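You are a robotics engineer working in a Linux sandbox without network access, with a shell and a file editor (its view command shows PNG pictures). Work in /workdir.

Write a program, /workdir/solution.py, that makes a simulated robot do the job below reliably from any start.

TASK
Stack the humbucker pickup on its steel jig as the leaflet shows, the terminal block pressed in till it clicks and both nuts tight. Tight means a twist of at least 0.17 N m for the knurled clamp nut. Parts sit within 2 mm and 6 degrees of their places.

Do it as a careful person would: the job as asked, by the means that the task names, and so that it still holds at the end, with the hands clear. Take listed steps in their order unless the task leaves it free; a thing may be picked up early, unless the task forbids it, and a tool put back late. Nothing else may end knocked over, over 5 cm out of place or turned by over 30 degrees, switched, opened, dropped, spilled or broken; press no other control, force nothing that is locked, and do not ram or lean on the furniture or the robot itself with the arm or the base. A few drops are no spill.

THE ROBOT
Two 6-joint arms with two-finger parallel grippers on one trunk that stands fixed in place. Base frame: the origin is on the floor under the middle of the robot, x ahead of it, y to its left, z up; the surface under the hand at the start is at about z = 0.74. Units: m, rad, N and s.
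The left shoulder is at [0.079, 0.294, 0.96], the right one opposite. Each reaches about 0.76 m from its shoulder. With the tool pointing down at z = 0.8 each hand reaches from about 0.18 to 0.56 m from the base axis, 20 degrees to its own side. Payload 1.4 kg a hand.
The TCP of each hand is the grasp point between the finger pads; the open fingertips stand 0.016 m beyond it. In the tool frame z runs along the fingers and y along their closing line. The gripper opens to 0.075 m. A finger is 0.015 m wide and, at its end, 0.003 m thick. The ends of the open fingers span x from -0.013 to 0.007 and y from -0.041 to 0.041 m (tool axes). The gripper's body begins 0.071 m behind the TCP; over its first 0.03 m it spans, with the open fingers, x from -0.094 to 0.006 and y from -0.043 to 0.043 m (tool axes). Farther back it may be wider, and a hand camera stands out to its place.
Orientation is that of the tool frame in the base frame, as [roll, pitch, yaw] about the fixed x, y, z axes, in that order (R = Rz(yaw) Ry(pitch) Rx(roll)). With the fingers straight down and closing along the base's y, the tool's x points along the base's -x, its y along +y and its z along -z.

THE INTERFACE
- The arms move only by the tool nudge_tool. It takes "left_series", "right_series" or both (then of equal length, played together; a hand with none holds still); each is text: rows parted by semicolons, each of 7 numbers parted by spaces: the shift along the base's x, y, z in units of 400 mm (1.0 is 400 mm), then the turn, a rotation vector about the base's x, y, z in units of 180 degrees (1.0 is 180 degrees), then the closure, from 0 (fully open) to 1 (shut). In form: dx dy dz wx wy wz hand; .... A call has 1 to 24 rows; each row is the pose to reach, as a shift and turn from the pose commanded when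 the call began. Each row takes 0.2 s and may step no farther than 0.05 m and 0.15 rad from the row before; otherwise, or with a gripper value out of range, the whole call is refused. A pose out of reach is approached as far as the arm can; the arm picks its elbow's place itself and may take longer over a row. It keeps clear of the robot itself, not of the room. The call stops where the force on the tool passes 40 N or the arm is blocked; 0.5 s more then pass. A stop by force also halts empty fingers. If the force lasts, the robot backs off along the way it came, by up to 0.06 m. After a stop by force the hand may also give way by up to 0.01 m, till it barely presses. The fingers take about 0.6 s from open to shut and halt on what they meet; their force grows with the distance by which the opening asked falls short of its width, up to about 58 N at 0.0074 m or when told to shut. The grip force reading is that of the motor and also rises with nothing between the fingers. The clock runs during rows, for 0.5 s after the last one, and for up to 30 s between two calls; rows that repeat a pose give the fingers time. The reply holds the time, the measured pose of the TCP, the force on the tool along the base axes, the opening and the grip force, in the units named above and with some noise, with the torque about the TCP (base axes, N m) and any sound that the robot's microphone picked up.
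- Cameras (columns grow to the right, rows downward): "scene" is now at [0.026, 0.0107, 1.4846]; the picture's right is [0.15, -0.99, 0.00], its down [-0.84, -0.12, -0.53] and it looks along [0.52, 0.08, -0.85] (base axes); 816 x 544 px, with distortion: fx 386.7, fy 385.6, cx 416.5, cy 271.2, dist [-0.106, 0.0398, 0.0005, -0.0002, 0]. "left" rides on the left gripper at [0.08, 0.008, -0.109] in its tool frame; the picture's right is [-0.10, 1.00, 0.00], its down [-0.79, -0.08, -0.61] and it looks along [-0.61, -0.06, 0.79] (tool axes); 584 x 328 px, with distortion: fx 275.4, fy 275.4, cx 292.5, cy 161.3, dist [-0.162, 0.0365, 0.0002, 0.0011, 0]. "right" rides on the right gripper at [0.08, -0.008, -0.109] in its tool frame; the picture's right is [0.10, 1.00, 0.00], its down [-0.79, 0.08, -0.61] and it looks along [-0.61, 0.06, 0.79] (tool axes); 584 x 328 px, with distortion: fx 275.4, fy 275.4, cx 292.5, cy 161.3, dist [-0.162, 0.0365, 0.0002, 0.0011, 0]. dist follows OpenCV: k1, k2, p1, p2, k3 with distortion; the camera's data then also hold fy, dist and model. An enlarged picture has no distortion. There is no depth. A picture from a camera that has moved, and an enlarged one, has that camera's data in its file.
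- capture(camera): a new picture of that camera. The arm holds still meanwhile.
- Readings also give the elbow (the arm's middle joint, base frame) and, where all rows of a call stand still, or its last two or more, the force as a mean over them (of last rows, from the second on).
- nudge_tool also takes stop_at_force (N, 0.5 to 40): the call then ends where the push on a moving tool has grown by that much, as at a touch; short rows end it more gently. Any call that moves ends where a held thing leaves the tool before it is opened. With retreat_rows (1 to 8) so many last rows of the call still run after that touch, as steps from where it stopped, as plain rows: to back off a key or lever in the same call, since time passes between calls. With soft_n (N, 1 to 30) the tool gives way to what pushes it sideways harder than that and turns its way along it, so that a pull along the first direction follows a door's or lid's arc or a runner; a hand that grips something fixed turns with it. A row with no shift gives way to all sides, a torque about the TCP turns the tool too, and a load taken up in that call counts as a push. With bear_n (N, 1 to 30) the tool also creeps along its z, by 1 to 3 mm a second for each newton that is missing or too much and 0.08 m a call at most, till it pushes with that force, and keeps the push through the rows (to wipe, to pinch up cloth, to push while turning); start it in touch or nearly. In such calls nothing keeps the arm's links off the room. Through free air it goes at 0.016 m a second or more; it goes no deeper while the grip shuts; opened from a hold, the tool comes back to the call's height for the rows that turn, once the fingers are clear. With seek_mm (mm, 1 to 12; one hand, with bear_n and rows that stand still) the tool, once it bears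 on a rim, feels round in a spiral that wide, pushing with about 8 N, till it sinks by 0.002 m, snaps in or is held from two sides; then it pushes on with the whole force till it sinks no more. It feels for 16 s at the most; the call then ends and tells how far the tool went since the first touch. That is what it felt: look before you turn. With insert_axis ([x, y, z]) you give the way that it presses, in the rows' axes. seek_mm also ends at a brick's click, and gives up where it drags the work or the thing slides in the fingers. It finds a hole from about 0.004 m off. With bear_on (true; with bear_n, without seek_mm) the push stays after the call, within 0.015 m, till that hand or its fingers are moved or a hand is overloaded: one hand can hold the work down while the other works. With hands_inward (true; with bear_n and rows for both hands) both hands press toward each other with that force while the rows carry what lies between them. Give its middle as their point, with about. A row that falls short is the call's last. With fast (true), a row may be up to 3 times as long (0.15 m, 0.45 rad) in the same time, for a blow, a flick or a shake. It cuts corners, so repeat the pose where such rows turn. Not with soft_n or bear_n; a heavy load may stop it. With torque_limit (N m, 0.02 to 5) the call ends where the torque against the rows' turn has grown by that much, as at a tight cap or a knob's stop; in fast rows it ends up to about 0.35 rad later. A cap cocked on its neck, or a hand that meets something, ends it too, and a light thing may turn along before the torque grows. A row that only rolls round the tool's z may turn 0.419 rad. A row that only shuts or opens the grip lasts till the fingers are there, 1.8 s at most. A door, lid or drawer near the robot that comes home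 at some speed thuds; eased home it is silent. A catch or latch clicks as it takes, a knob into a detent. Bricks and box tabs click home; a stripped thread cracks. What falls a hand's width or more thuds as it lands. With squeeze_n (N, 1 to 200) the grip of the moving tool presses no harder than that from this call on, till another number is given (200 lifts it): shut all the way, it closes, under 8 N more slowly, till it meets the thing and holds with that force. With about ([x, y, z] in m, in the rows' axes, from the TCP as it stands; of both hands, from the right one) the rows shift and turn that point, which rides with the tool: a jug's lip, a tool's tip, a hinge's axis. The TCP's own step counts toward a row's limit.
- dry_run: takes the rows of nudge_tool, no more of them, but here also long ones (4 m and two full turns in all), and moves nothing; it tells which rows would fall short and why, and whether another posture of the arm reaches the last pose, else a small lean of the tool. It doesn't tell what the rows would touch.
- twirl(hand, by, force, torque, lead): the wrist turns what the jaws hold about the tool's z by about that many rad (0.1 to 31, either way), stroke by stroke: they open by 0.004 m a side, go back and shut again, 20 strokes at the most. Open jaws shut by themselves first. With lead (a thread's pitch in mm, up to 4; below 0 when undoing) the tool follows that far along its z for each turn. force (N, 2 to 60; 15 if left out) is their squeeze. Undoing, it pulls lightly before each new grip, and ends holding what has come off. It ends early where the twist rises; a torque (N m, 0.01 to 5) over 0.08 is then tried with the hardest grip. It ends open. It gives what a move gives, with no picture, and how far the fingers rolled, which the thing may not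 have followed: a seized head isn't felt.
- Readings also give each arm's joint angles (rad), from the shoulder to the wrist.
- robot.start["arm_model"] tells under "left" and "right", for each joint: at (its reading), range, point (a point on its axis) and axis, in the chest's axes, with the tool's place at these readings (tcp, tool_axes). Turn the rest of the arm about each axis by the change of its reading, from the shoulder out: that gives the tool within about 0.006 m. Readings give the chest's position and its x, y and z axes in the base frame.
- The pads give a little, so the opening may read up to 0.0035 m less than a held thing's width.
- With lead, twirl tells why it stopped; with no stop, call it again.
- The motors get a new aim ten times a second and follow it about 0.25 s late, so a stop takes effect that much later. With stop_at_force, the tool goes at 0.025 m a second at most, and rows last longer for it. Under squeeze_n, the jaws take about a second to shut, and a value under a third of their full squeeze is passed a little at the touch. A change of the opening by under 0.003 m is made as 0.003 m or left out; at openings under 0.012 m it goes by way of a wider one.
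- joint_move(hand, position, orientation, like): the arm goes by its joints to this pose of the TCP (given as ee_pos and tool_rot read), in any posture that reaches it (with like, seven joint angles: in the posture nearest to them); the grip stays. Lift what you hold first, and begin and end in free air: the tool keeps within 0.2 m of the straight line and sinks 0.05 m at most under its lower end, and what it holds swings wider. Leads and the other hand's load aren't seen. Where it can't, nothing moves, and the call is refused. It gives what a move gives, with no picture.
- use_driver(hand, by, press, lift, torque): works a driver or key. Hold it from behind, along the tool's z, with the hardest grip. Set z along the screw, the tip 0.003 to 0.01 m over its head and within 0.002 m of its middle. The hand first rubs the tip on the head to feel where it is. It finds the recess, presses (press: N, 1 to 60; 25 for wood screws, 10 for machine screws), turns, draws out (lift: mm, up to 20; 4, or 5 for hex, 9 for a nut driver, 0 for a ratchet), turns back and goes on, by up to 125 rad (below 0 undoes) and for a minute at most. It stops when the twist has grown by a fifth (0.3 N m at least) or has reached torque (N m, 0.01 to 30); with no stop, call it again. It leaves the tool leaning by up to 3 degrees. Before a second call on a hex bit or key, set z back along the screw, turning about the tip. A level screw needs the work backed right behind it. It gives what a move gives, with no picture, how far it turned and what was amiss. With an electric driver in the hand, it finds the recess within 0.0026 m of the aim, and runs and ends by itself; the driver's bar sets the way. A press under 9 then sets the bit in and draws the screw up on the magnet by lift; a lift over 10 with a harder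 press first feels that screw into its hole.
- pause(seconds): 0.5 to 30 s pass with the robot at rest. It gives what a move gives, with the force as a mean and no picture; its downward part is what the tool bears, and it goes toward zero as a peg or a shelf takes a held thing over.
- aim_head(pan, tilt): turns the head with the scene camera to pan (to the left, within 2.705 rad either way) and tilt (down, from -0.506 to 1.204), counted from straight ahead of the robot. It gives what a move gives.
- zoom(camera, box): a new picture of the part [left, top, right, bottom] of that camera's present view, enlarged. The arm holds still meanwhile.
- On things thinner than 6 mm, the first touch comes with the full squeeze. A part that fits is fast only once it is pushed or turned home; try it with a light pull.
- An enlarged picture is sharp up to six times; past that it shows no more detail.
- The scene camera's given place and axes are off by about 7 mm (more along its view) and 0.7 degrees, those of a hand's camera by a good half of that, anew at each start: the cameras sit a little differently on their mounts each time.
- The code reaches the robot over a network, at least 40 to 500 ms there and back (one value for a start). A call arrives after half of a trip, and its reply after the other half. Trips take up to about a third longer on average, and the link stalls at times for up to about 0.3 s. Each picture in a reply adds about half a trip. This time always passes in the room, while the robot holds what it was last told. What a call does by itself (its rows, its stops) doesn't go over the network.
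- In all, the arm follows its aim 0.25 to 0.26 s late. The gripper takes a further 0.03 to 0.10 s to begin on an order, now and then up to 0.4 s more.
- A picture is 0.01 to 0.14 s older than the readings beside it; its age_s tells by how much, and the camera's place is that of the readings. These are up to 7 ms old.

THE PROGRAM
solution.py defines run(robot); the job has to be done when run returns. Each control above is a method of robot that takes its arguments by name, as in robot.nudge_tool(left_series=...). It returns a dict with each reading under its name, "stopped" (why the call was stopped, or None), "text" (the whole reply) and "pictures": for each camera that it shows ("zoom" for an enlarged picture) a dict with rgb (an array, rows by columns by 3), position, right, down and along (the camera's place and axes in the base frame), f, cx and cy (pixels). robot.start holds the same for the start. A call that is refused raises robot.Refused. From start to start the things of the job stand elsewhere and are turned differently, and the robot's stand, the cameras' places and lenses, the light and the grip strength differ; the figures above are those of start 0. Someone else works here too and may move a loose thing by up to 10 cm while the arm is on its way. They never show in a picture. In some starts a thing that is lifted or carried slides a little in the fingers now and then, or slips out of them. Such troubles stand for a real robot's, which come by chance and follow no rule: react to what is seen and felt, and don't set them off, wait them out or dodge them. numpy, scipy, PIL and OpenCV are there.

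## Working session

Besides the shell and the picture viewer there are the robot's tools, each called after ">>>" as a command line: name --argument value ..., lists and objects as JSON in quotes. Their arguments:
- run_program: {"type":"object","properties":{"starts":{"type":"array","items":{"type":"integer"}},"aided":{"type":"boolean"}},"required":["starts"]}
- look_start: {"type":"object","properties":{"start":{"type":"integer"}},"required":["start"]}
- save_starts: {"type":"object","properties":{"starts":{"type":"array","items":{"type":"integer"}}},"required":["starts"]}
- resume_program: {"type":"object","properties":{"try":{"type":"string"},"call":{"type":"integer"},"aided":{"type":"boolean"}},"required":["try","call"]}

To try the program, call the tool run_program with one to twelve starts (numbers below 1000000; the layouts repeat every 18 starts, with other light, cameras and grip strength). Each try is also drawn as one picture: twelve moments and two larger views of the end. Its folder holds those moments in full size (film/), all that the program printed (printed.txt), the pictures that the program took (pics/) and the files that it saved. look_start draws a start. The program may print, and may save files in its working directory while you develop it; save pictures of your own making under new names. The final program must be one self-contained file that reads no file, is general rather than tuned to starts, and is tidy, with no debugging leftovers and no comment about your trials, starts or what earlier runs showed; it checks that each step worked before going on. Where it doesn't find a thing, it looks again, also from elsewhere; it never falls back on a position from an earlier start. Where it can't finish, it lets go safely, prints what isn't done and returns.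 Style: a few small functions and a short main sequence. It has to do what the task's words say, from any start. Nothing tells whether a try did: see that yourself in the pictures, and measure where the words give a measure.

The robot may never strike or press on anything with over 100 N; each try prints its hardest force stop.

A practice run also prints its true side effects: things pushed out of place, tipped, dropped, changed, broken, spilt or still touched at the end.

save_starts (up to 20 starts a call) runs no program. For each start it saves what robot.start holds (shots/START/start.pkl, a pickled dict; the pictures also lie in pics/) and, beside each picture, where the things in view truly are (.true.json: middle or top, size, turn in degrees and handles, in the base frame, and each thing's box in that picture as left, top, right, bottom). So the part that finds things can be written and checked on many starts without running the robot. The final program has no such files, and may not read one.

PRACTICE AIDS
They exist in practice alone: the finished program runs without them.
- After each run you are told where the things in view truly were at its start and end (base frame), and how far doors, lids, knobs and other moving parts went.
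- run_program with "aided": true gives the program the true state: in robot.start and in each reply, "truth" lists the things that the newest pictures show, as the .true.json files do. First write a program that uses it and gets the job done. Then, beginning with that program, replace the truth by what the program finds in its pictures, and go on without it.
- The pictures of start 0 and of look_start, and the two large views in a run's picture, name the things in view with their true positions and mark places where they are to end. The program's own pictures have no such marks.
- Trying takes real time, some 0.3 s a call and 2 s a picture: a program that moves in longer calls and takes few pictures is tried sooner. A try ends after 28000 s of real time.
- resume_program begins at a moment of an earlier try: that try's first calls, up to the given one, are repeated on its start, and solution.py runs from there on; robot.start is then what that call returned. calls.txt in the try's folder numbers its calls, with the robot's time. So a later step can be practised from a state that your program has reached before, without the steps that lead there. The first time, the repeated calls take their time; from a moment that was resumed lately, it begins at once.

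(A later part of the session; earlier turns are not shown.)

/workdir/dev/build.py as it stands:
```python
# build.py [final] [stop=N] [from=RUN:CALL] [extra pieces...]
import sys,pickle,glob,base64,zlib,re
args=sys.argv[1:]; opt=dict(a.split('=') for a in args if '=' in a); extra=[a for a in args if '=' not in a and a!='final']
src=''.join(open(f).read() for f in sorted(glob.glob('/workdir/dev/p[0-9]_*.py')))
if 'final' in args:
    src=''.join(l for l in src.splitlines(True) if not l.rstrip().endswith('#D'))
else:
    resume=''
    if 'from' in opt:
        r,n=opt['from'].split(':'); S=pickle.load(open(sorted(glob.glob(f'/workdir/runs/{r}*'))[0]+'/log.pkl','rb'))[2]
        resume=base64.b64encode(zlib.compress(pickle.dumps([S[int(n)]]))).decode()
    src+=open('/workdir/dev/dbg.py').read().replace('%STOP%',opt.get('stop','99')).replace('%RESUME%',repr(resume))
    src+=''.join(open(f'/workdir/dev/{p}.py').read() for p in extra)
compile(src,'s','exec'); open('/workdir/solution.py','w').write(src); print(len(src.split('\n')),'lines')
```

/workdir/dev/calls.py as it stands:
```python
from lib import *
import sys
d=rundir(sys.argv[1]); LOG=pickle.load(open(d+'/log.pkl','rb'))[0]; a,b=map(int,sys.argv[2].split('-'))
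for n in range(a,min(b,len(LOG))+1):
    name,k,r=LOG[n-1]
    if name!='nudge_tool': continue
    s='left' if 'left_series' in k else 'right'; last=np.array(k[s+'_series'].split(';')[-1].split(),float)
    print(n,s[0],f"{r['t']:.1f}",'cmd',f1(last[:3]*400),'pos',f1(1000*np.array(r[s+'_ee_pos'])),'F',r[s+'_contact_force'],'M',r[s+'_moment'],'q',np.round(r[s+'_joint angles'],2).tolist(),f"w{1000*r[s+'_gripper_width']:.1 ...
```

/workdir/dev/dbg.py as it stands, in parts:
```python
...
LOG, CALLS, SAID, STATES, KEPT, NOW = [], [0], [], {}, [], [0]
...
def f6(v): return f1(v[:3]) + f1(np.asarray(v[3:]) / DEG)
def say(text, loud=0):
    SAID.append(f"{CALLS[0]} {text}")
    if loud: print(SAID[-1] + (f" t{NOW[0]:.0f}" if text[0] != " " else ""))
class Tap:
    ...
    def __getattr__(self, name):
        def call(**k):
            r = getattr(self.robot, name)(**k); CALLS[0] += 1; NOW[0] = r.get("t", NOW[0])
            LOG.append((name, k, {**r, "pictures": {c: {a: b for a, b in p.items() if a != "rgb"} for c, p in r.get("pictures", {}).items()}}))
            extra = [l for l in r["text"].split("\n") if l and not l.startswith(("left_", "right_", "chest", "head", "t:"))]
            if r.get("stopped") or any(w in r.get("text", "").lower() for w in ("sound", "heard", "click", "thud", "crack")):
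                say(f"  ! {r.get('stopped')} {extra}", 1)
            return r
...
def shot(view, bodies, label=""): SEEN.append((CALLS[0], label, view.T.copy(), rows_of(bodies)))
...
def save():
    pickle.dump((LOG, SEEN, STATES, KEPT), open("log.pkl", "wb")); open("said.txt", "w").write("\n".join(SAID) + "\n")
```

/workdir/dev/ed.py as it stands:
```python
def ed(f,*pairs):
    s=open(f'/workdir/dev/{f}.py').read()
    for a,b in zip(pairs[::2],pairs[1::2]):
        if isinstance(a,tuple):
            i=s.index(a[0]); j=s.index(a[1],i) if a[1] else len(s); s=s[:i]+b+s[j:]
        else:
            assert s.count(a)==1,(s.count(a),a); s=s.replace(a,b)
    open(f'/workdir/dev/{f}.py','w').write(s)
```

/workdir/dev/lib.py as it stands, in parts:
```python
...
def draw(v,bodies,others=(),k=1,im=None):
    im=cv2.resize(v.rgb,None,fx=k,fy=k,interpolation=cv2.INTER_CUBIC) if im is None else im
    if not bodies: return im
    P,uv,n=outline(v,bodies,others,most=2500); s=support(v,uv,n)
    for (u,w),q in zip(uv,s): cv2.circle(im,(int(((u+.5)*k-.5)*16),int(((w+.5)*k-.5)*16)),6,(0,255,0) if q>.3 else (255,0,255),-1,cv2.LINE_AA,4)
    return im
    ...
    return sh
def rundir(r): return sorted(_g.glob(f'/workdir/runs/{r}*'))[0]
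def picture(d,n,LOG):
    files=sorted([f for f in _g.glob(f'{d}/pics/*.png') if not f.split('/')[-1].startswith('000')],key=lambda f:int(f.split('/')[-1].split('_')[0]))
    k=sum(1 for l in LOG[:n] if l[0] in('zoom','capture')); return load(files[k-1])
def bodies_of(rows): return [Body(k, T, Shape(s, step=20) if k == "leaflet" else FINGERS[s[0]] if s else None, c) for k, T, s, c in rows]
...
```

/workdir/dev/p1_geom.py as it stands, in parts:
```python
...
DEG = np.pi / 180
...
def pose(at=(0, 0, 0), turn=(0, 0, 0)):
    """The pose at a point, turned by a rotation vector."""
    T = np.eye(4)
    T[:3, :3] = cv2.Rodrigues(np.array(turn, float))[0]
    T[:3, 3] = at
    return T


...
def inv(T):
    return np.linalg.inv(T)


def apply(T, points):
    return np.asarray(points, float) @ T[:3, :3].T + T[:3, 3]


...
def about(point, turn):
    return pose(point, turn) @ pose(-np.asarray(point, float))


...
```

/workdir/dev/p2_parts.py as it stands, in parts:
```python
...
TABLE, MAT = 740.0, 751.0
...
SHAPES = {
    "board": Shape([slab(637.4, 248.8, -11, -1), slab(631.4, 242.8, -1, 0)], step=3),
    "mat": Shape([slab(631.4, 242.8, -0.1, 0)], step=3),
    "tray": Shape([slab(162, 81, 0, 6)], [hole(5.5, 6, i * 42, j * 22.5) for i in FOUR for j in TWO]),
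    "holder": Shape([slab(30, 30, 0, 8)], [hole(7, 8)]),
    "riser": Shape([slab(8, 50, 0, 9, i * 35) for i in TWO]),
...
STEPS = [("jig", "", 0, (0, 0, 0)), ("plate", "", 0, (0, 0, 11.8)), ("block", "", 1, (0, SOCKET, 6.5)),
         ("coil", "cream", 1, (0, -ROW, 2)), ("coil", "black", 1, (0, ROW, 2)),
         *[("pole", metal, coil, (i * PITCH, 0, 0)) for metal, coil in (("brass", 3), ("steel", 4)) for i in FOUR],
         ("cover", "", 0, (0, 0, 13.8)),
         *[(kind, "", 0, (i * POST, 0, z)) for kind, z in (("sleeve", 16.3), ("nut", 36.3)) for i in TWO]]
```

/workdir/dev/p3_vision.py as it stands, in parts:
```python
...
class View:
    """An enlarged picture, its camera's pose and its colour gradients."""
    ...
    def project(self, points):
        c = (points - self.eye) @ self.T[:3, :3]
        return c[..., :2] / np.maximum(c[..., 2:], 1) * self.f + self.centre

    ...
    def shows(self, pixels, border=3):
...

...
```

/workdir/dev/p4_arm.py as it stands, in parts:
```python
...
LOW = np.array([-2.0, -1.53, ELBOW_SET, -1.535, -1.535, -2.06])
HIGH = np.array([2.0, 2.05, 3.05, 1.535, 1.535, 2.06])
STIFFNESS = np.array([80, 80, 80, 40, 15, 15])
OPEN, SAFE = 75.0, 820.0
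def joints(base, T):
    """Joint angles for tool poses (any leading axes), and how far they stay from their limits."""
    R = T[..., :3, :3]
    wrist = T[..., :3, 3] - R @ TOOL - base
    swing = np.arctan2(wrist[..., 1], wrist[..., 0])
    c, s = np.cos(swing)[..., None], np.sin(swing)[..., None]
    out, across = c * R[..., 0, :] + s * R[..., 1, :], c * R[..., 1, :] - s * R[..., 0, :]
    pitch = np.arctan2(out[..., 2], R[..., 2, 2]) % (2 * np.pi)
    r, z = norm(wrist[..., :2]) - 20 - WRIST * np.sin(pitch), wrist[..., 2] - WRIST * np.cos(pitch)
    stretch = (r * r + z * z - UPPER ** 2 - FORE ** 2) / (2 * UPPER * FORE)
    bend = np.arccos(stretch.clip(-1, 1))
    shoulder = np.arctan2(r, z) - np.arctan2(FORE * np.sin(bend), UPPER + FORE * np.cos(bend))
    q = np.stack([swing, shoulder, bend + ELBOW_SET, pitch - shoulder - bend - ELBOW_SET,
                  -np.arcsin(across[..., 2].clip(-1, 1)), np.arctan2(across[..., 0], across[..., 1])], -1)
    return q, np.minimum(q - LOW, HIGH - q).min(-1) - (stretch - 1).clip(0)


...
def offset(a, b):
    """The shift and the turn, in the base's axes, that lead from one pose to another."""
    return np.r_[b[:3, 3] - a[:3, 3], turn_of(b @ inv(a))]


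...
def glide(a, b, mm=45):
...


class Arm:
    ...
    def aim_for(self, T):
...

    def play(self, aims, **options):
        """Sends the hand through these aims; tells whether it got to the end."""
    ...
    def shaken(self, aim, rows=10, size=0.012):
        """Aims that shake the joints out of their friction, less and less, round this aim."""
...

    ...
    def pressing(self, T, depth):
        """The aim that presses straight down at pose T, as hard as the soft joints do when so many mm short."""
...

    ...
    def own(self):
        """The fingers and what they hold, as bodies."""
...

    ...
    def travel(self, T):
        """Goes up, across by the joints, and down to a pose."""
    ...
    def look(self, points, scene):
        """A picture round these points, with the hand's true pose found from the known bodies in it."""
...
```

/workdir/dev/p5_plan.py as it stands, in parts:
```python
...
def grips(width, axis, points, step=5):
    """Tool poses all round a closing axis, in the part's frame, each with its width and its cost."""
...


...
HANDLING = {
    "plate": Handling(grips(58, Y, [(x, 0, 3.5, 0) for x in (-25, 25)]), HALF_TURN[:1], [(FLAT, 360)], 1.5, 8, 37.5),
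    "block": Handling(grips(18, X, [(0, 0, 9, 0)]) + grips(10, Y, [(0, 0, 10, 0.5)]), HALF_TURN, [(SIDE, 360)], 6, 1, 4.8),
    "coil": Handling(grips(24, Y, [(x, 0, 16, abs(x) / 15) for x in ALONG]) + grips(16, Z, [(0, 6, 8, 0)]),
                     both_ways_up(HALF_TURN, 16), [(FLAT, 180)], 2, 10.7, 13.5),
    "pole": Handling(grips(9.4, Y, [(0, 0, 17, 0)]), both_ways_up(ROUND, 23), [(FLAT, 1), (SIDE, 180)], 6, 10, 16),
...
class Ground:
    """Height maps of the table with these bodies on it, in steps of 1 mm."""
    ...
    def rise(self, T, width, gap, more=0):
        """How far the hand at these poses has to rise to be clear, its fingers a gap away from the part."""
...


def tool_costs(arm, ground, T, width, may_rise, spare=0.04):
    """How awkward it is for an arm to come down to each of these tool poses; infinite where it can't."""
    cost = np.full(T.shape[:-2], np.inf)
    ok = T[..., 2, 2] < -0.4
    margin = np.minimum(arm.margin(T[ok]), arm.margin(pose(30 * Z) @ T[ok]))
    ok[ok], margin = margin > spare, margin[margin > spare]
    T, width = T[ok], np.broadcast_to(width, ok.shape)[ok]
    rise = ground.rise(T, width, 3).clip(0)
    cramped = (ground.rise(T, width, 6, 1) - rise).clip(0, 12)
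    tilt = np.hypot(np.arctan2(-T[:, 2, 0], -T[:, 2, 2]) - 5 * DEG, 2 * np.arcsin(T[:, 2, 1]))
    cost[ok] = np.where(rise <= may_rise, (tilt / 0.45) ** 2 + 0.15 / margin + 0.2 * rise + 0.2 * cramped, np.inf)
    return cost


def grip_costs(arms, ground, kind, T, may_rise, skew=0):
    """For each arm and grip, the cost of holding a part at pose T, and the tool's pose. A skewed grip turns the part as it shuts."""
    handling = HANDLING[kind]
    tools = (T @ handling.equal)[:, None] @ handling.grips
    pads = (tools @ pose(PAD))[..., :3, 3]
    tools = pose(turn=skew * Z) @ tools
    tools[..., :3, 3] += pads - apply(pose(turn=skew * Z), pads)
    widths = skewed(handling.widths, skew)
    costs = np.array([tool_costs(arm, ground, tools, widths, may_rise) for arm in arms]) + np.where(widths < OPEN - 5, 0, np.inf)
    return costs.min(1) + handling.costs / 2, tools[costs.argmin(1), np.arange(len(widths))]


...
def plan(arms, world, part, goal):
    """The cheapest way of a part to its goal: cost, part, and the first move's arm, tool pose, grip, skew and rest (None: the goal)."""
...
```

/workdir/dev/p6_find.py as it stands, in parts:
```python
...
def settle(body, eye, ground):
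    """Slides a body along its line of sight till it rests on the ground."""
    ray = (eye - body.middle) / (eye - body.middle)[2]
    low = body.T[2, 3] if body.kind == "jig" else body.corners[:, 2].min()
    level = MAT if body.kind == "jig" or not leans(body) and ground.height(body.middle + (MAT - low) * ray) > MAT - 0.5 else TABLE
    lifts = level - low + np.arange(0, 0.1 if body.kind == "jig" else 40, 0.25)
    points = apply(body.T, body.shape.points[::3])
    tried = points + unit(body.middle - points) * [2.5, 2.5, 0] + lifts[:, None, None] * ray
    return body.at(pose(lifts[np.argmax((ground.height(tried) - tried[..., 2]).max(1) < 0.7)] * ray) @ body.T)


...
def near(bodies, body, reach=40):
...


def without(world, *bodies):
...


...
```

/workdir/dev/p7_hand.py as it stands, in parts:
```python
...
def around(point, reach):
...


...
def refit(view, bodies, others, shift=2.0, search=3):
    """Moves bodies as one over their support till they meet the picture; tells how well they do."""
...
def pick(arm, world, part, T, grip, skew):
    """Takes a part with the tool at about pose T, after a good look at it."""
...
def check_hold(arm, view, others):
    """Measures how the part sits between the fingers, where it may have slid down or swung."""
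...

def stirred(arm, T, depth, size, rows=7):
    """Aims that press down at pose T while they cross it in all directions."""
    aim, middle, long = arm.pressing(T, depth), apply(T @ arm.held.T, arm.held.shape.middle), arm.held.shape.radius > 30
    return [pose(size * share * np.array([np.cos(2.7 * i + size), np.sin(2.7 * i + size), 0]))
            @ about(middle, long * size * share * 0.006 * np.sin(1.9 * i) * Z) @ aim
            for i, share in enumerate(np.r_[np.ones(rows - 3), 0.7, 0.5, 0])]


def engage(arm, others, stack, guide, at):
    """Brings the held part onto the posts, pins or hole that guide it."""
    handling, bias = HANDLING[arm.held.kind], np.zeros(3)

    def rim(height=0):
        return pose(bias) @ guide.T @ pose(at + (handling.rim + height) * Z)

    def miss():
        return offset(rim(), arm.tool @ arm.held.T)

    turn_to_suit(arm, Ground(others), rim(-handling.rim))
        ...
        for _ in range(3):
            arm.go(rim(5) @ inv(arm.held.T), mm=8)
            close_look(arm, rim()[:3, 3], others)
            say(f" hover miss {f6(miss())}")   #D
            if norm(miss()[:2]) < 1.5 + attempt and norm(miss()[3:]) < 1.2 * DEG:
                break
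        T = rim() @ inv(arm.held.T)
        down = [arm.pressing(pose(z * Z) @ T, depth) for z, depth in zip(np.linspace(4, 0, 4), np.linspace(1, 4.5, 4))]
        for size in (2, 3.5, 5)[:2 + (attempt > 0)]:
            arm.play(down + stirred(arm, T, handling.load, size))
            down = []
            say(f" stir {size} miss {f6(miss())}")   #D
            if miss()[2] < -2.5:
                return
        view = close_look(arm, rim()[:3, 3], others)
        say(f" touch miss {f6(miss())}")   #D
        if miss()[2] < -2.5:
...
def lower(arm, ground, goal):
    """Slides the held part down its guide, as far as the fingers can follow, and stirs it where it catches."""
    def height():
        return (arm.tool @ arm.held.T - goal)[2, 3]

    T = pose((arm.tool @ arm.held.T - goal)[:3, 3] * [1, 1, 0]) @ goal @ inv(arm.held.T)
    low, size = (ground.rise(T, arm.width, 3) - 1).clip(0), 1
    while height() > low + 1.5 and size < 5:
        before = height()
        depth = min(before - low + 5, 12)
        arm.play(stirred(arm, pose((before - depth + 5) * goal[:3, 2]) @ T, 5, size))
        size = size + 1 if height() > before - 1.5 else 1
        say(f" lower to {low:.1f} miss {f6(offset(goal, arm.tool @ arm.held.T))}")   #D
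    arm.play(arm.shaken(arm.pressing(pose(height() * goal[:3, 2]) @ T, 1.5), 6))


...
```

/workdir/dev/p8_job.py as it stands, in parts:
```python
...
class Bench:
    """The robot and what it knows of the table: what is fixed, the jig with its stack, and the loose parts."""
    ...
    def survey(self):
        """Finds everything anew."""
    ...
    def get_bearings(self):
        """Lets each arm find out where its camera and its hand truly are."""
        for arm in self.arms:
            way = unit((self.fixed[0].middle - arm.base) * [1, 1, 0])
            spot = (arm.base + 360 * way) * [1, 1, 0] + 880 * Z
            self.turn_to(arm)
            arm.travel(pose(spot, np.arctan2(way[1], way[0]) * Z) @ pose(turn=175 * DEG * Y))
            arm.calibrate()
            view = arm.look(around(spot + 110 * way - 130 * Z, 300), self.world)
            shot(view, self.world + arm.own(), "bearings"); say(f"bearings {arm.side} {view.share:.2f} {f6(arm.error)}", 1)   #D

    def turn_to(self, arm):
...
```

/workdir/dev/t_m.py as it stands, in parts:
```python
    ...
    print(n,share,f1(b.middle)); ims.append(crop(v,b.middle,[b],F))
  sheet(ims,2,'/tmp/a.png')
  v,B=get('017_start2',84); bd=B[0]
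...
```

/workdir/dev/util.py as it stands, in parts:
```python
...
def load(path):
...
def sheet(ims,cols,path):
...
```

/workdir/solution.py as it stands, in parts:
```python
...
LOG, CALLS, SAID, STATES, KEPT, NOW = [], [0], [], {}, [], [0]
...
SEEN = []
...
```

```bash
cd /workdir/dev; export OMP_NUM_THREADS=1; S(){ awk -v a=$2 -v b=$3 '$1>=a && $1<=b' ../runs/$1/said.txt | grep -v "checkpoint\|  close" | sed 's/ err \[[^]]*\]\[[^]]*\]//'; echo; }; S 018_start0 40 96; S 018_start2 60 70;  S 018_start5 41 78 | grep -v hover; S 018_start9 30 56; S 018_start9 78 90; python calls.py 018_start0 86-96;  python calls.py 018_start9 78-90 | head -3
```

```text
41   hold 0.75 [-0.1 0.3 1.9][-0.6 -0.4 0.0] tries (0.0, 0, 1)
41  wide 0.76 0.66 stack [0.3 -0.0 -0.0][-0.0 -0.0 -0.9] miss [-1.7 0.2 14.9][-0.0 -0.8 0.8]
43  hover miss [0.6 1.2 3.0][0.1 -0.2 -0.1]
44  stir 2 miss [0.1 2.3 0.8][0.2 0.1 0.1]
45  stir 3.5 miss [0.8 2.2 -0.1][0.4 0.0 -0.2]
46  touch miss [1.0 1.0 1.0][0.2 -0.1 -0.1]
48  hover miss [0.4 1.3 5.1][0.0 0.1 -0.2]
49  stir 2 miss [0.2 1.6 0.2][0.1 -0.0 0.1]
50  stir 3.5 miss [-0.4 1.7 0.7][0.3 0.2 0.5]
51  stir 5 miss [0.4 1.6 0.3][-0.0 -0.1 0.5]
52  touch miss [-0.1 1.4 0.7][0.0 -0.2 0.6]
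54  hover miss [-2.0 1.4 1.8][0.2 0.3 0.2]
55  stir 2 miss [-0.8 0.2 -6.9][0.1 0.3 0.3]
56  lower to 6.9 miss [0.1 0.8 28.6][-0.1 -0.2 0.3]
57  lower to 6.9 miss [0.1 0.8 28.3][-0.2 -0.5 0.3]
58  lower to 6.9 miss [0.1 0.8 28.4][-0.1 -0.3 0.3]
59  lower to 6.9 miss [0.1 0.8 28.2][-0.2 -0.3 0.3]
60  lower to 6.9 miss [0.3 0.9 28.4][-0.2 0.0 0.3]
65  placed 0.74 off [0.0 -0.0 0.0][-0.3 -0.2 -0.1]
65 2 block  at [632.8 249.4 756.0] left cost 17 tilt 30 skew 0 rest [350.7 -60.9 745.0]
68  pick 0.77 0.98 part [-0.0 -0.0 0.0][-0.0 -0.0 -0.1] miss [-0.3 1.2 22.4][-0.6 -1.0 1.0]
70  pick 0.00 0.79 part [0.1 -0.6 0.0][-0.0 0.0 -0.5] miss [1.5 0.5 1.1][-0.2 -0.3 0.8]
75   hold 0.99 [-0.2 -0.0 0.3][-1.6 -1.6 0.0] tries (0.0, 0, 1)
77  rest 0.68 miss [0.5 -0.7 1.2][-0.1 -0.1 -0.1]
79 2 block  at [348.0 -58.4 745.0] right cost 8 tilt -35 skew 0 rest False
86  pick 0.78 0.83 part [-0.0 -0.0 0.0][-0.0 0.0 0.2] miss [12.9 2.5 26.3][-2.0 2.5 1.6]
88  pick 0.00 0.87 part [1.4 0.7 0.0][0.0 -0.0 -0.7] miss [-0.4 -1.1 5.1][-0.6 -0.5 0.9]
90  pick 0.00 0.88 part [0.3 0.1 0.0][-0.0 -0.0 0.1] miss [-0.5 1.4 4.6][-0.2 -0.2 0.2]
92  pick 0.00 0.88 part [-0.2 -0.1 0.0][-0.0 0.0 -0.0] miss [1.3 1.2 4.4][-0.4 -0.5 0.5]
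94  pick 0.00 0.89 part [0.2 -0.2 0.0][0.0 -0.0 0.3] miss [0.0 0.5 4.3][-0.3 -0.5 0.2]
96 TROUBLE the fingers don't get round it

65  pick 0.83 0.12 part [0.2 0.2 0.0][0.0 0.0 -0.1] miss [-5.3 -4.2 14.8][-1.5 0.2 1.1]
65 TROUBLE it is not where it was

41   hold 0.59 [-0.4 0.2 1.4][-2.0 -0.1 -0.1] tries (25.0, 5, 3)
41  wide 0.81 0.68 stack [-0.9 0.0 0.0][0.0 0.0 0.8] miss [5.0 1.9 16.2][-1.3 1.0 -2.2]
46  stir 2 miss [-1.4 1.1 -1.2][0.1 0.4 0.1]
47  stir 3.5 miss [-0.3 1.9 -1.0][0.1 0.4 0.1]
48  touch miss [-0.9 0.9 -0.2][-0.2 0.1 -0.1]
51  stir 2 miss [-1.1 0.2 -0.1][0.2 0.2 -0.0]
52  stir 3.5 miss [-0.4 0.9 -0.5][-0.1 0.2 -0.1]
53  stir 5 miss [-0.6 -0.0 0.1][0.0 0.3 0.1]
54  touch miss [-0.6 1.0 -0.0][-0.1 0.3 0.2]
57  stir 2 miss [-1.9 0.0 -0.8][0.0 0.3 -0.1]
58  stir 3.5 miss [-1.1 0.5 -0.5][-0.1 0.2 0.1]
59  stir 5 miss [0.0 -0.3 -1.3][-0.2 0.1 -0.0]
60  touch miss [-0.2 -0.5 -0.7][-0.2 -0.0 -0.1]
63  stir 2 miss [-1.3 0.4 -6.1][0.1 0.5 -0.1]
64  lower to 6.8 miss [-0.9 -0.3 25.5][-0.4 -0.2 -0.2]
65  lower to 6.8 miss [-0.7 -0.5 25.3][-0.4 -0.3 -0.2]
66  lower to 6.8 miss [-0.9 -1.7 25.1][-0.5 -0.4 -0.2]
67  lower to 6.8 miss [-0.2 -0.2 23.5][0.0 -0.8 -0.0]
68  lower to 6.8 miss [-0.2 0.0 23.0][0.0 -0.8 -0.0]
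69  lower to 6.8 miss [-0.8 -0.6 15.2][0.1 -0.5 -0.4]
70  lower to 6.8 miss [-0.6 -0.1 9.5][0.2 -0.4 -0.3]
71  lower to 6.8 miss [-0.6 0.0 9.2][0.1 -0.5 -0.3]
72  lower to 6.8 miss [-0.6 -0.0 9.2][-0.0 -0.4 -0.2]
73  lower to 6.8 miss [-0.3 -0.0 9.0][-0.1 -0.6 -0.2]
74  lower to 6.8 miss [0.4 -0.3 9.3][-0.0 -0.5 0.1]

34  pick 0.61 0.50 part [0.0 0.2 0.0][-0.0 0.0 0.1] miss [5.1 -1.0 35.1][0.3 1.4 -2.6]
36  pick 0.00 0.42 part [0.5 -1.7 0.0][-0.0 0.0 -0.1] miss [-0.2 1.6 1.4][0.1 -0.1 0.0]
38  pick 0.00 0.46 part [-0.0 -1.6 0.0][-0.0 0.0 0.1] miss [0.1 0.8 1.5][-0.0 -0.1 -0.1]
43   hold 0.60 [-0.5 0.2 1.9][-1.9 -0.0 -0.2] tries (25.0, 5, 3)
43  wide 0.71 0.85 stack [-0.0 0.0 -0.0][-0.0 -0.0 -0.5] miss [0.9 4.0 15.7][-0.6 1.5 -0.3]
45  hover miss [-0.7 -0.1 4.4][-0.1 0.0 -0.3]
46  stir 2 miss [0.0 2.9 -2.5][0.6 0.3 0.1]
47  lower to 5.0 miss [1.0 4.5 32.6][0.5 -0.4 0.2]
48  lower to 5.0 miss [1.2 4.6 32.1][0.5 -0.4 0.2]
49  lower to 5.0 miss [1.6 4.6 31.4][0.6 -0.4 0.2]
50  lower to 5.0 miss [1.3 4.2 30.9][0.5 -0.9 0.0]
51  lower to 5.0 miss [1.4 4.5 30.3][0.6 -0.8 0.1]
56  placed 0.32 off [-0.0 -0.0 9.7][-0.4 -0.0 -0.2]
56 2 block  at [623.6 -97.6 756.0] right cost 23 tilt 35 skew 20 rest [311.5 -4.3 745.0]

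80  pick 0.75 0.96 part [0.0 -0.0 -0.0][-0.0 0.0 0.0] miss [3.3 -1.3 15.4][2.4 3.0 -3.7]
82  pick 0.00 0.99 part [-1.9 1.0 0.0][-0.0 0.0 -1.8] miss [2.0 -0.9 19.4][0.7 1.0 0.6]
84  pick 0.00 1.00 part [-0.5 0.2 -0.0][-0.0 0.0 0.1] miss [1.0 -0.5 25.6][0.5 0.4 -0.4]
86  pick 0.00 0.98 part [-0.3 0.2 -0.0][-0.0 0.0 0.3] miss [-0.3 -0.5 27.9][0.1 0.1 -0.2]
88  pick 0.00 0.99 part [0.3 -0.2 -0.0][-0.0 0.0 -0.2] miss [-0.1 0.3 28.6][0.3 0.0 -0.2]
90 TROUBLE the fingers don't get round it

87 r 225.5 cmd [-12.8 -2.7 -26.2] pos [325.1 -52.5 754.4] F [0.7, 0.9, -0.8] M [0.0, -0.01, -0.03] q [1.1, 0.89, 0.0, 1.76, 0.68, 2.16, -1.12] w32.1 
89 r 230.5 cmd [1.0 1.0 -2.5] pos [325.3 -49.9 753.9] F [-1.4, 2.6, 2.5] M [-0.06, 0.09, -0.05] q [1.1, 0.9, 0.0, 1.74, 0.69, 2.15, -1.11] w32.1 
91 r 235.6 cmd [0.4 -0.7 -2.3] pos [326.9 -50.2 753.7] F [-0.6, 0.5, 3.8] M [-0.07, 0.04, -0.01] q [1.1, 0.9, 0.0, 1.74, 0.68, 2.15, -1.11] w32.1 
93 r 240.7 cmd [-0.7 -0.7 -2.2] pos [325.8 -51.2 753.6] F [-2.3, 0.0, 3.0] M [-0.05, 0.03, -0.06] q [1.1, 0.9, 0.0, 1.74, 0.68, 2.15, -1.11] w32.1 
95 r 245.7 cmd [0.1 -0.4 -2.1] pos [326.0 -51.2 753.1] F [-2.2, 0.6, 5.5] M [-0.09, 0.1, -0.04] q [1.1, 0.9, 0.0, 1.74, 0.68, 2.15, -1.12] w32.1 
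78 r 202.3 cmd [-8.3 0.9 -6.7] pos [290.8 21.6 782.6] F [0.0, 0.6, 0.3] M [-0.01, 0.02, 0.03] q [1.26, 0.97, 0.0, 1.44, 0.97, 2.13, -1.06] w31.6 
79 r 205.1 cmd [-0.0 0.0 -5.8] pos [290.8 20.0 774.7] F [0.2, 0.9, 0.1] M [0.02, -0.02, -0.02] q [1.26, 0.99, 0.0, 1.44, 0.96, 2.13, -1.06] w31.6 
81 r 207.1 cmd [-3.7 1.6 -16.5] pos [287.9 21.7 778.8] F [0.3, 0.6, 0.0] M [-0.01, 0.0, -0.04] q [1.28, 0.99, 0.0, 1.45, 0.97, 2.17, -1.06] w31.6 
```

```bash
cd /workdir/dev; export OMP_NUM_THREADS=1; cat > show.py <<'E'
# show.py [x1.4] [raw] RUN sel sel.. RUN sel.. : overlays of the recorded looks
from lib import *
import sys,os; os.system("rm -f /tmp/a.png")
args=sys.argv[1:]; raw='raw' in args; args=[a for a in args if a!='raw']; k=1; groups=[]; ims=[]
for a in args:
    if a[0]=='x': k=float(a[1:])
    elif '_start' in a: groups.append((a,[]))
    else: groups[-1][1].append(a)
def want(n,label,args):
    for a in args:
        if '-' in a and a[0].isdigit():
            lo,hi=map(int,a.split('-'))
            if lo<=n<=hi: return True
        elif a==str(n) or (not a.isdigit() and a in label): return True
    return not args
for r,sel in groups:
    d=rundir(r); LOG,SEEN,STATES,KEPT=pickle.load(open(d+'/log.pkl','rb'))
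    for n,label,T,rows in {n:(n,l,T,r) for n,l,T,r in SEEN}.values():
        if not want(n,label,sel): continue
        v=View(picture(d,n,LOG),T); im=draw(v,[] if raw else bodies_of(rows),k=k)
        if im.shape[1]<600*k: im=np.ascontiguousarray(im[::-1,::-1])
        else: im=cv2.resize(im,None,fx=.715,fy=.715,interpolation=cv2.INTER_AREA)
        cv2.putText(im,f'{r[9:]}: {n} {label}',(4,14),0,.5,(255,255,0),1,cv2.LINE_AA); ims.append(im)
print(len(ims)); sheet(ims[:12],min(len(ims),3 if k==1 else 2 if k<2 else 1),'/tmp/a.png')
E
sed -i "s/def rundir(r): return sorted(_g.glob(f'\/workdir\/runs\/{r}\*'))\[0\]/def rundir(r): return sorted(_g.glob(f'\/workdir\/runs\/{r}*'),key=len)[0]/" lib.py
python show.py 018_start0 41 46 52 94 018_start9 34 38 43 56 80 018_start2 65 018_start5 41 48; python calls.py 018_start9 81-90;  python calls.py 018_start0 55-62
```

```text
12
81 r 207.1 cmd [-3.7 1.6 -16.5] pos [287.9 21.7 778.8] F [0.3, 0.6, 0.0] M [-0.01, 0.0, -0.04] q [1.28, 0.99, 0.0, 1.45, 0.97, 2.17, -1.06] w31.6 
83 r 209.3 cmd [-1.8 1.1 -9.7] pos [286.4 22.3 785.0] F [0.4, -1.0, 0.8] M [-0.01, 0.03, 0.02] q [1.28, 0.99, 0.0, 1.43, 1.01, 2.18, -1.03] w31.6 
85 r 211.3 cmd [-0.7 0.4 -12.8] pos [284.8 22.5 787.3] F [-0.1, -4.5, 1.5] M [0.0, 0.02, 0.02] q [1.29, 0.99, 0.0, 1.43, 1.02, 2.18, -1.03] w31.6 
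87 r 213.2 cmd [-0.0 0.3 -14.0] pos [285.3 23.1 788.0] F [-0.4, -0.1, 0.5] M [-0.04, -0.01, 0.03] q [1.29, 0.99, 0.0, 1.43, 1.01, 2.18, -1.03] w31.6 
89 r 215.1 cmd [0.2 -0.2 -14.3] pos [285.1 22.4 788.2] F [1.3, 0.1, 0.7] M [-0.01, -0.01, 0.0] q [1.29, 0.99, 0.0, 1.43, 1.02, 2.18, -1.04] w31.6 
55 l 142.8 cmd [-2.8 1.3 -12.6] pos [475.0 25.0 804.0] F [-4.1, 2.8, -1.1] M [-0.03, -0.02, 0.08] q [0.63, 1.22, 0.0, 0.61, 1.31, 1.48, -0.96] w57.0 
56 l 145.0 cmd [0.6 -0.5 -9.9] pos [475.6 24.9 800.7] F [-0.7, -0.3, 1.6] M [-0.07, -0.02, 0.02] q [0.63, 1.2, 0.0, 0.65, 1.27, 1.48, -0.96] w57.0 
57 l 147.1 cmd [-0.0 0.0 -3.4] pos [475.6 24.9 800.5] F [-0.9, 1.2, 2.5] M [-0.08, -0.01, 0.03] q [0.63, 1.19, 0.0, 0.67, 1.25, 1.48, -0.96] w57.0 
58 l 149.2 cmd [-0.0 0.0 -0.3] pos [475.6 24.9 800.5] F [1.1, -2.2, 3.1] M [-0.12, -0.03, 0.04] q [0.63, 1.2, 0.0, 0.66, 1.26, 1.48, -0.96] w57.0 
59 l 151.3 cmd [0.0 -0.0 0.1] pos [475.6 24.9 800.4] F [-1.0, 1.2, 2.0] M [-0.06, -0.02, 0.01] q [0.63, 1.2, 0.0, 0.66, 1.26, 1.48, -0.96] w57.0 
60 l 153.5 cmd [-0.0 0.0 -0.2] pos [475.9 25.0 800.6] F [-1.5, 1.5, 2.0] M [-0.06, -0.01, 0.02] q [0.62, 1.21, 0.0, 0.63, 1.28, 1.48, -0.96] w57.0 
61 l 155.4 cmd [1.4 -0.7 10.7] pos [475.5 24.9 802.5] F [-1.8, 0.6, -1.1] M [-0.04, -0.04, 0.03] q [0.63, 1.2, 0.0, 0.65, 1.27, 1.48, -0.96] w57.0 
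62 l 156.5 cmd [0.0 0.0 0.0] pos [475.7 25.4 802.0] F [1.5, -0.9, 0.6] M [-0.01, 0.02, -0.01] q [0.62, 1.2, 0.0, 0.65, 1.27, 1.48, -0.96] w72.1 
```

View /tmp/a.png

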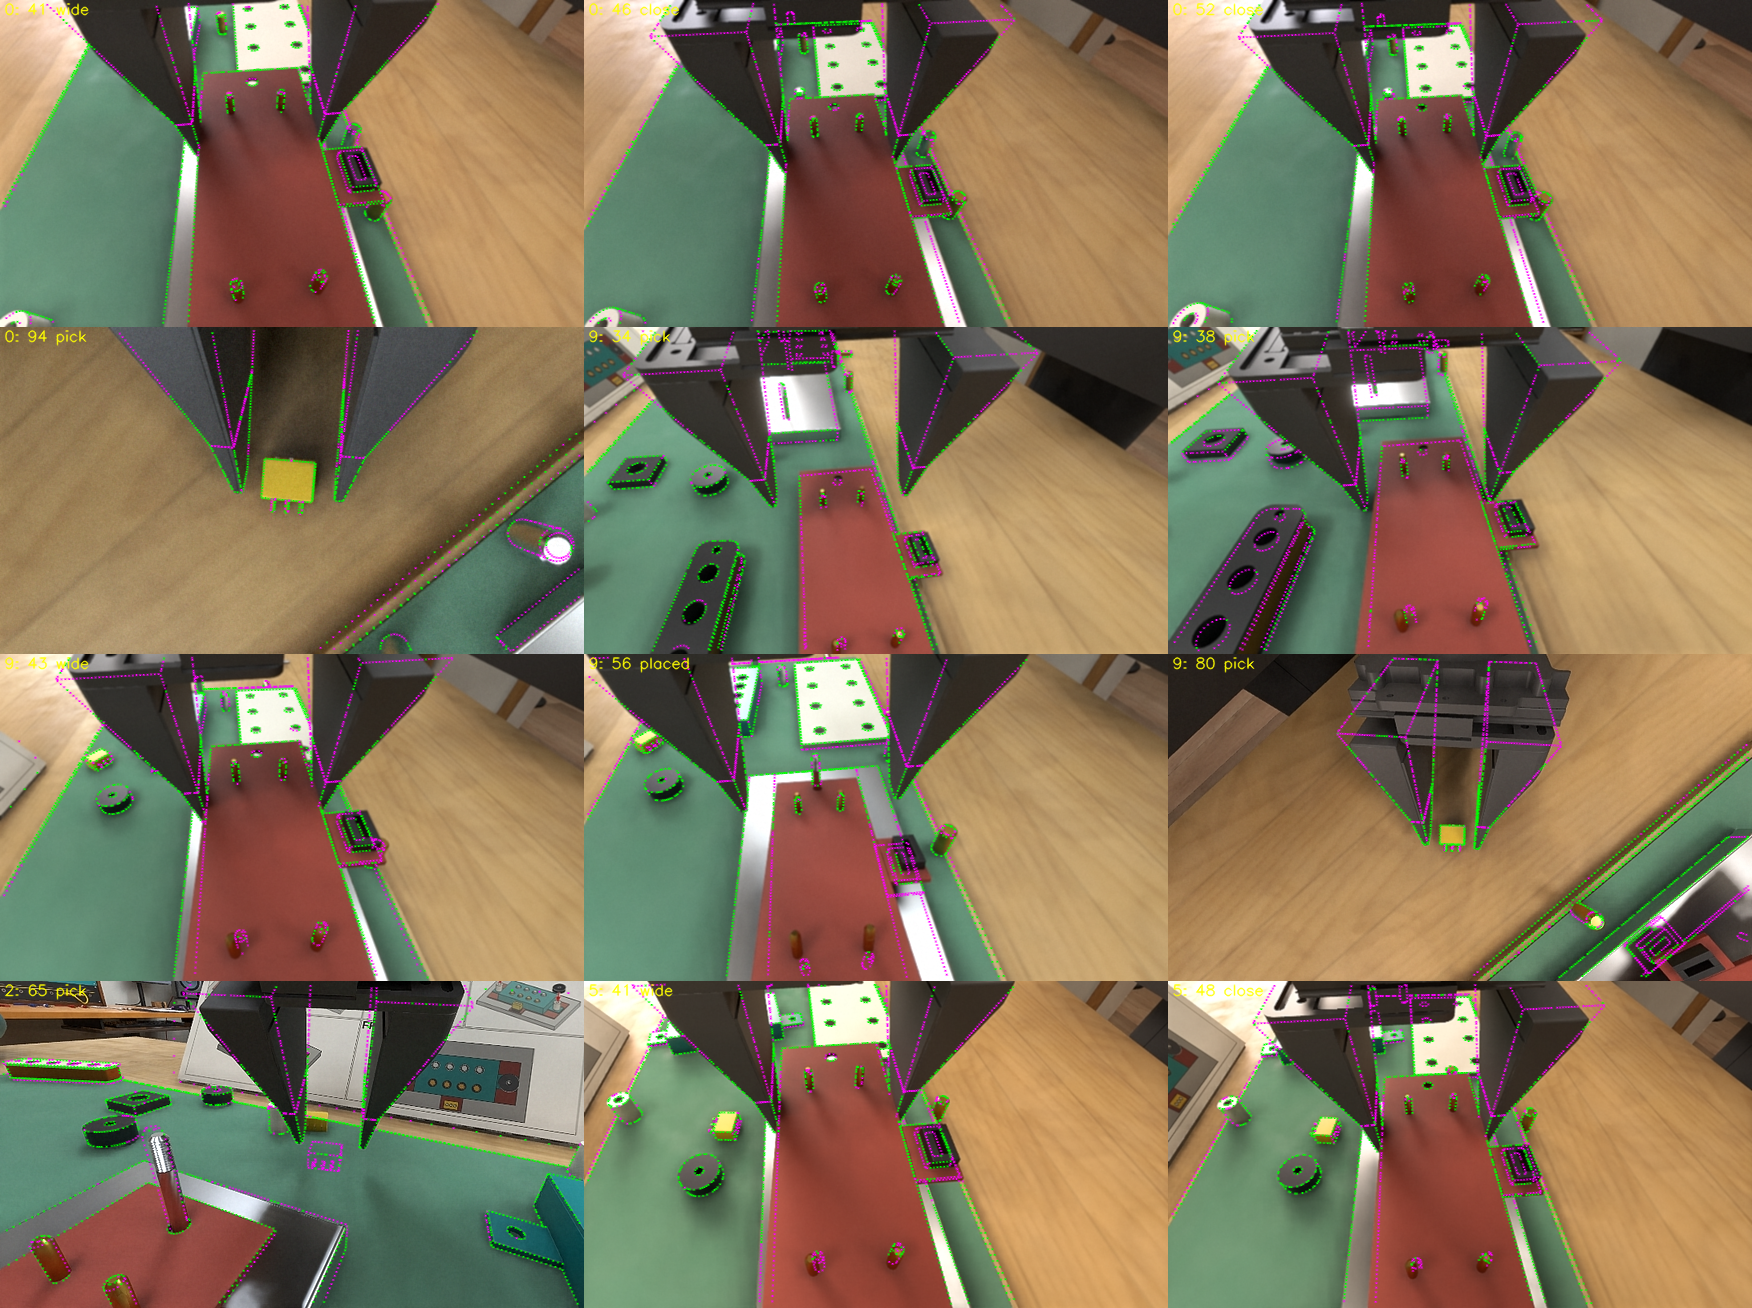

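```bash
cd /workdir/dev; python - <<'E'
from lib import *
LOG=pickle.load(open(rundir('018_start9')+'/log.pkl','rb'))[0]
print(LOG[80][2]['text']); print([k for k in LOG[80][2]])
import collections
c=collections.Counter()
for r in ('018_start0','018_start5','018_start9','018_start2'):
  for n,k,x in pickle.load(open(rundir(r)+'/log.pkl','rb'))[0]:
    for l in x['text'].split('\n'):
        if not l.startswith(("left_", "right_", "chest", "head", "t:")): c[l[:150]]+=1
print(c.most_common(8))
E
```

```text
t: 207.1
left_ee_pos: [0.1725, 0.4976, 0.9982]
left_tool_rot: [-3.13, 0.01, -2.131]
left_contact_force: [-0.4, -0.3, 0.2]
left_moment: [-0.03, -0.01, -0.02]
left_gripper_width: 0.0725
left_grasp_force: 0.1
left_joint angles: [-1.054, -0.01, 0.0, 1.763, 1.381, 1.559, -0.042]
left_elbow: [0.0688, 0.315, 1.224]
right_ee_pos: [0.2879, 0.0217, 0.7788]
right_tool_rot: [-3.102, -0.653, -0.726]
right_contact_force: [0.3, 0.6, 0.0]
right_moment: [-0.01, 0.0, -0.04]
right_gripper_width: 0.0316
right_grasp_force: 0.1
right_joint angles: [1.279, 0.991, 0.0, 1.452, 0.969, 2.175, -1.065]
right_elbow: [0.129, -0.0688, 1.104]
right hand out of reach, approached as far as the arm can: row 5 (row 5: the arm would meet the robot's body; short by 0.004 m and 0.017 rad)
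right joints allow a turn about the tool's z of: [1.571, 0.0]
chest position: [0.0001, -0.0001, 0.9599]
chest axes: [[1.0, 0.0, 0.0], [0.0, 1.0, 0.0], [0.0, 0.0, 1.0]]
head pan, tilt: [0.099, 0.981]
['stopped', 'text', 't', 'left_ee_pos', 'left_tool_rot', 'left_contact_force', 'left_moment', 'left_gripper_width', 'left_grasp_force', 'left_joint angles', 'left_elbow', 'right_ee_pos', 'right_tool_rot', 'right_contact_force', 'right_moment', 'right_gripper_width', 'right_grasp_force', 'right_joint angles', 'right_elbow', 'right hand out of reach, approached as far as the arm can', "right joints allow a turn about the tool's z of", 'chest position', 'chest axes', 'head pan, tilt', 'pictures']
[("left joints allow a turn about the tool's z of: [0.873, -3.142]", 28), ("left joints allow a turn about the tool's z of: [2.094, -2.269]", 23), ("left joints allow a turn about the tool's z of: [2.094, -2.094]", 18), ("right joints allow a turn about the tool's z of: [2.269, -2.094]", 16), ("right joints allow a turn about the tool's z of: [2.094, -2.094]", 16), ("left joints allow a turn about the tool's z of: [2.618, -1.571]", 15), ("left joints allow a turn about the tool's z of: [2.269, -1.92]", 11), ("left joints allow a turn about the tool's z of: [1.047, -0.175]", 10)]
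```

```bash
cd /workdir/dev; export OMP_NUM_THREADS=1
python - <<'E'
from ed import ed
ed('p4_arm','''    return q, np.minimum(q - LOW, HIGH - q).min(-1) - (stretch - 1).clip(0)''','''    margin = np.minimum(np.minimum(q - LOW, HIGH - q).min(-1), INWARD + np.sign(base[1]) * swing)
    return q, margin - (stretch - 1).clip(0)''',
'STIFFNESS = np','INWARD = 1.12                        # swung farther inward, the elbow meets the trunk\nSTIFFNESS = np')
ed('dbg','''("sound", "heard", "click", "thud", "crack")''','''("sound", "heard", "click", "thud", "crack", "out of reach")''','''if l and not l.startswith(("left_", "right_", "chest", "head", "t:"))]''','''if l and not l.startswith(("left_", "right_", "chest", "head", "t:")) and "joints allow" not in l]''')
ed('p6_find','''    return body.at(pose(lifts[np.argmax((ground.height(tried) - tried[..., 2]).max(1) < 0.7)] * ray) @ body.T)''','''    sunk = (ground.height(tried) - tried[..., 2]).max(1)
    first = np.argmax(sunk < 0.7)
    return body.at(pose((lifts[first] + (first > 0) * sunk[first].clip(0)) * ray) @ body.T)''')
ed('p5_plan','''grips(58, Y, [(x, 0, 3.5, 0) for x in (-25, 25)])''','''grips(58, Y, [(x, 0, 3.5, 0) for x in (-25, 25)])''',
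'''    return costs.min(1) + handling.costs / 2,''','''    corners = apply(handling.grips[:, :3, :3].swapaxes(1, 2)[0:0], []) if 0 else None
    return costs.min(1) + handling.costs / 2,''')
ed('p5_plan','''    corners = apply(handling.grips[:, :3, :3].swapaxes(1, 2)[0:0], []) if 0 else None
''','',
'''def tool_costs(''','''for name, way in HANDLING.items():      # a grip costs more the more of the part reaches out of the camera's view
    way.costs = way.costs + [(apply(inv(grip), SHAPES[name].corners) @ [1, 0, 0.16] - 58).max().clip(0) / 8 for grip in way.grips]


def tool_costs(''')
ed('p7_hand',('def stirred(','def engage('),'''def stirred(arm, T, depth, size):
    """Aims that press down at pose T while they spiral out to this size, and come back."""
    aim, middle = arm.pressing(T, depth), apply(T @ arm.held.T, arm.held.shape.middle)
    twist = 0.004 if arm.held.shape.radius > 30 else 0
    return [pose(r * np.array([np.cos(1.05 * i + size), np.sin(1.05 * i + size), 0])) @ about(middle, r * twist * np.sin(1.7 * i) * Z) @ aim
            for i, r in enumerate(np.r_[np.linspace(size - 1.5, size, 12), size / 2, 0])]


''',
'for size in (2, 3.5, 5)[:2 + (attempt > 0)]:','for size in (3, 4.5, 6)[:2 + (attempt > 0)]:',
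'def engage(arm, others, stack, guide, at):','def engage(arm, others, stack, guide, at, test=0):',
'HANDLING[arm.held.kind], np.zeros(3)','HANDLING[arm.held.kind], np.zeros(3) + test',
'(ground.rise(T, arm.width, 3) - 1).clip(0), 1\n    while height() > low + 1.5 and size < 5:','(ground.rise(T, arm.width, 3) - 1).clip(0), 2\n    while height() > low + 1.5 and size < 7:',
'size = size + 1 if height() > before - 1.5 else 1','size = size + 1.5 if height() > before - 1.5 else 2')
ed('p8_job','''            shot(view, self.world + arm.own(), "bearings")''','''            for body in self.fixed[1:4] + self.stack + self.loose:
                if view.shows(view.project(body.corners)).all():
                    refit(view, [body], near(self.world, body) + arm.own(), 1, 0)
            shot(view, self.world + arm.own(), "bearings")''')
E
cat > x5.py <<'E'
def run(robot):
    robot = Tap(robot); bench = Bench(robot)
    try:
        bench.survey(); bench.get_bearings(); y0 = bench.fixed[0].T[1, 3]; x0 = bench.fixed[0].T[0, 3]
        arm = bench.arms[0]; bench.turn_to(arm); arm.asked = 20; W = bench.world
        for tilt in (-33, -20, 0, 25, 45):
            T = pose([x0 - 185, y0 + 130, TABLE], -80 * DEG * Z) @ pose(turn=(180 - tilt) * DEG * Y) @ pose(-16 * Z)
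            low = lambda: min(apply(arm.tool, [[-5, 0, 16], [5.5, 0, 16]])[:, 2]) - TABLE
            arm.travel(pose(20 * Z) @ T); v = arm.look(around(T[:3, 3], 200), W)
            arm.play(glide(arm.aim, arm.aim_for(pose(5 * Z) @ T), 8) + arm.shaken(arm.pressing(T, 5), 10, 0.008)); a = low()
            v2 = arm.look(around(T[:3, 3], 200), W); shot(v2, W + arm.own(), "touch")
            say(f"touch {tilt} {v.share:.2f} {v2.share:.2f} read {a:.1f} seen {low():.1f} F {arm.reply['left_contact_force']} M {arm.reply['left_moment']}", 1)
        guide, at = bench.stack[0], STEPS[1][3]
        _, part, arm, T, grip, skew, rest = plan(bench.arms, bench.world, bench.loose[0], guide.T @ pose(at))
        pick(arm, bench.world, part, T, grip, skew); others = without(bench.world, part); ground = Ground(others)
        for test in ([0, 0, 0], [2.5, 0, 0], [0, 2.5, 0], [-2.5, 0, 0], [0, -2.5, 0], [0, 0, 0]):
            n = len(SAID); engage(arm, others, bench.stack, guide, at, np.array(test)); goal = guide.T @ pose(at); lower(arm, ground, goal)
            view = arm.look(around(goal[:3, 3], 150), others); check_hold(arm, view, others); shot(view, others + arm.own(), "lowered")
            say(f"trial {test} stirs {sum('stir' in l for l in SAID[n:])} lowers {sum('lower' in l for l in SAID[n:])} at {f6(offset(goal, arm.tool @ arm.held.T))}", 1)
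            arm.play([a for z in range(5, 55, 5) for a in arm.shaken(pose(z * Z) @ arm.aim, 3)[:2]])
    except Trouble as trouble:
        say(f"TROUBLE {trouble}", 1)
    finally:
        save()
E
python build.py x5
```

```text
1438 lines
```

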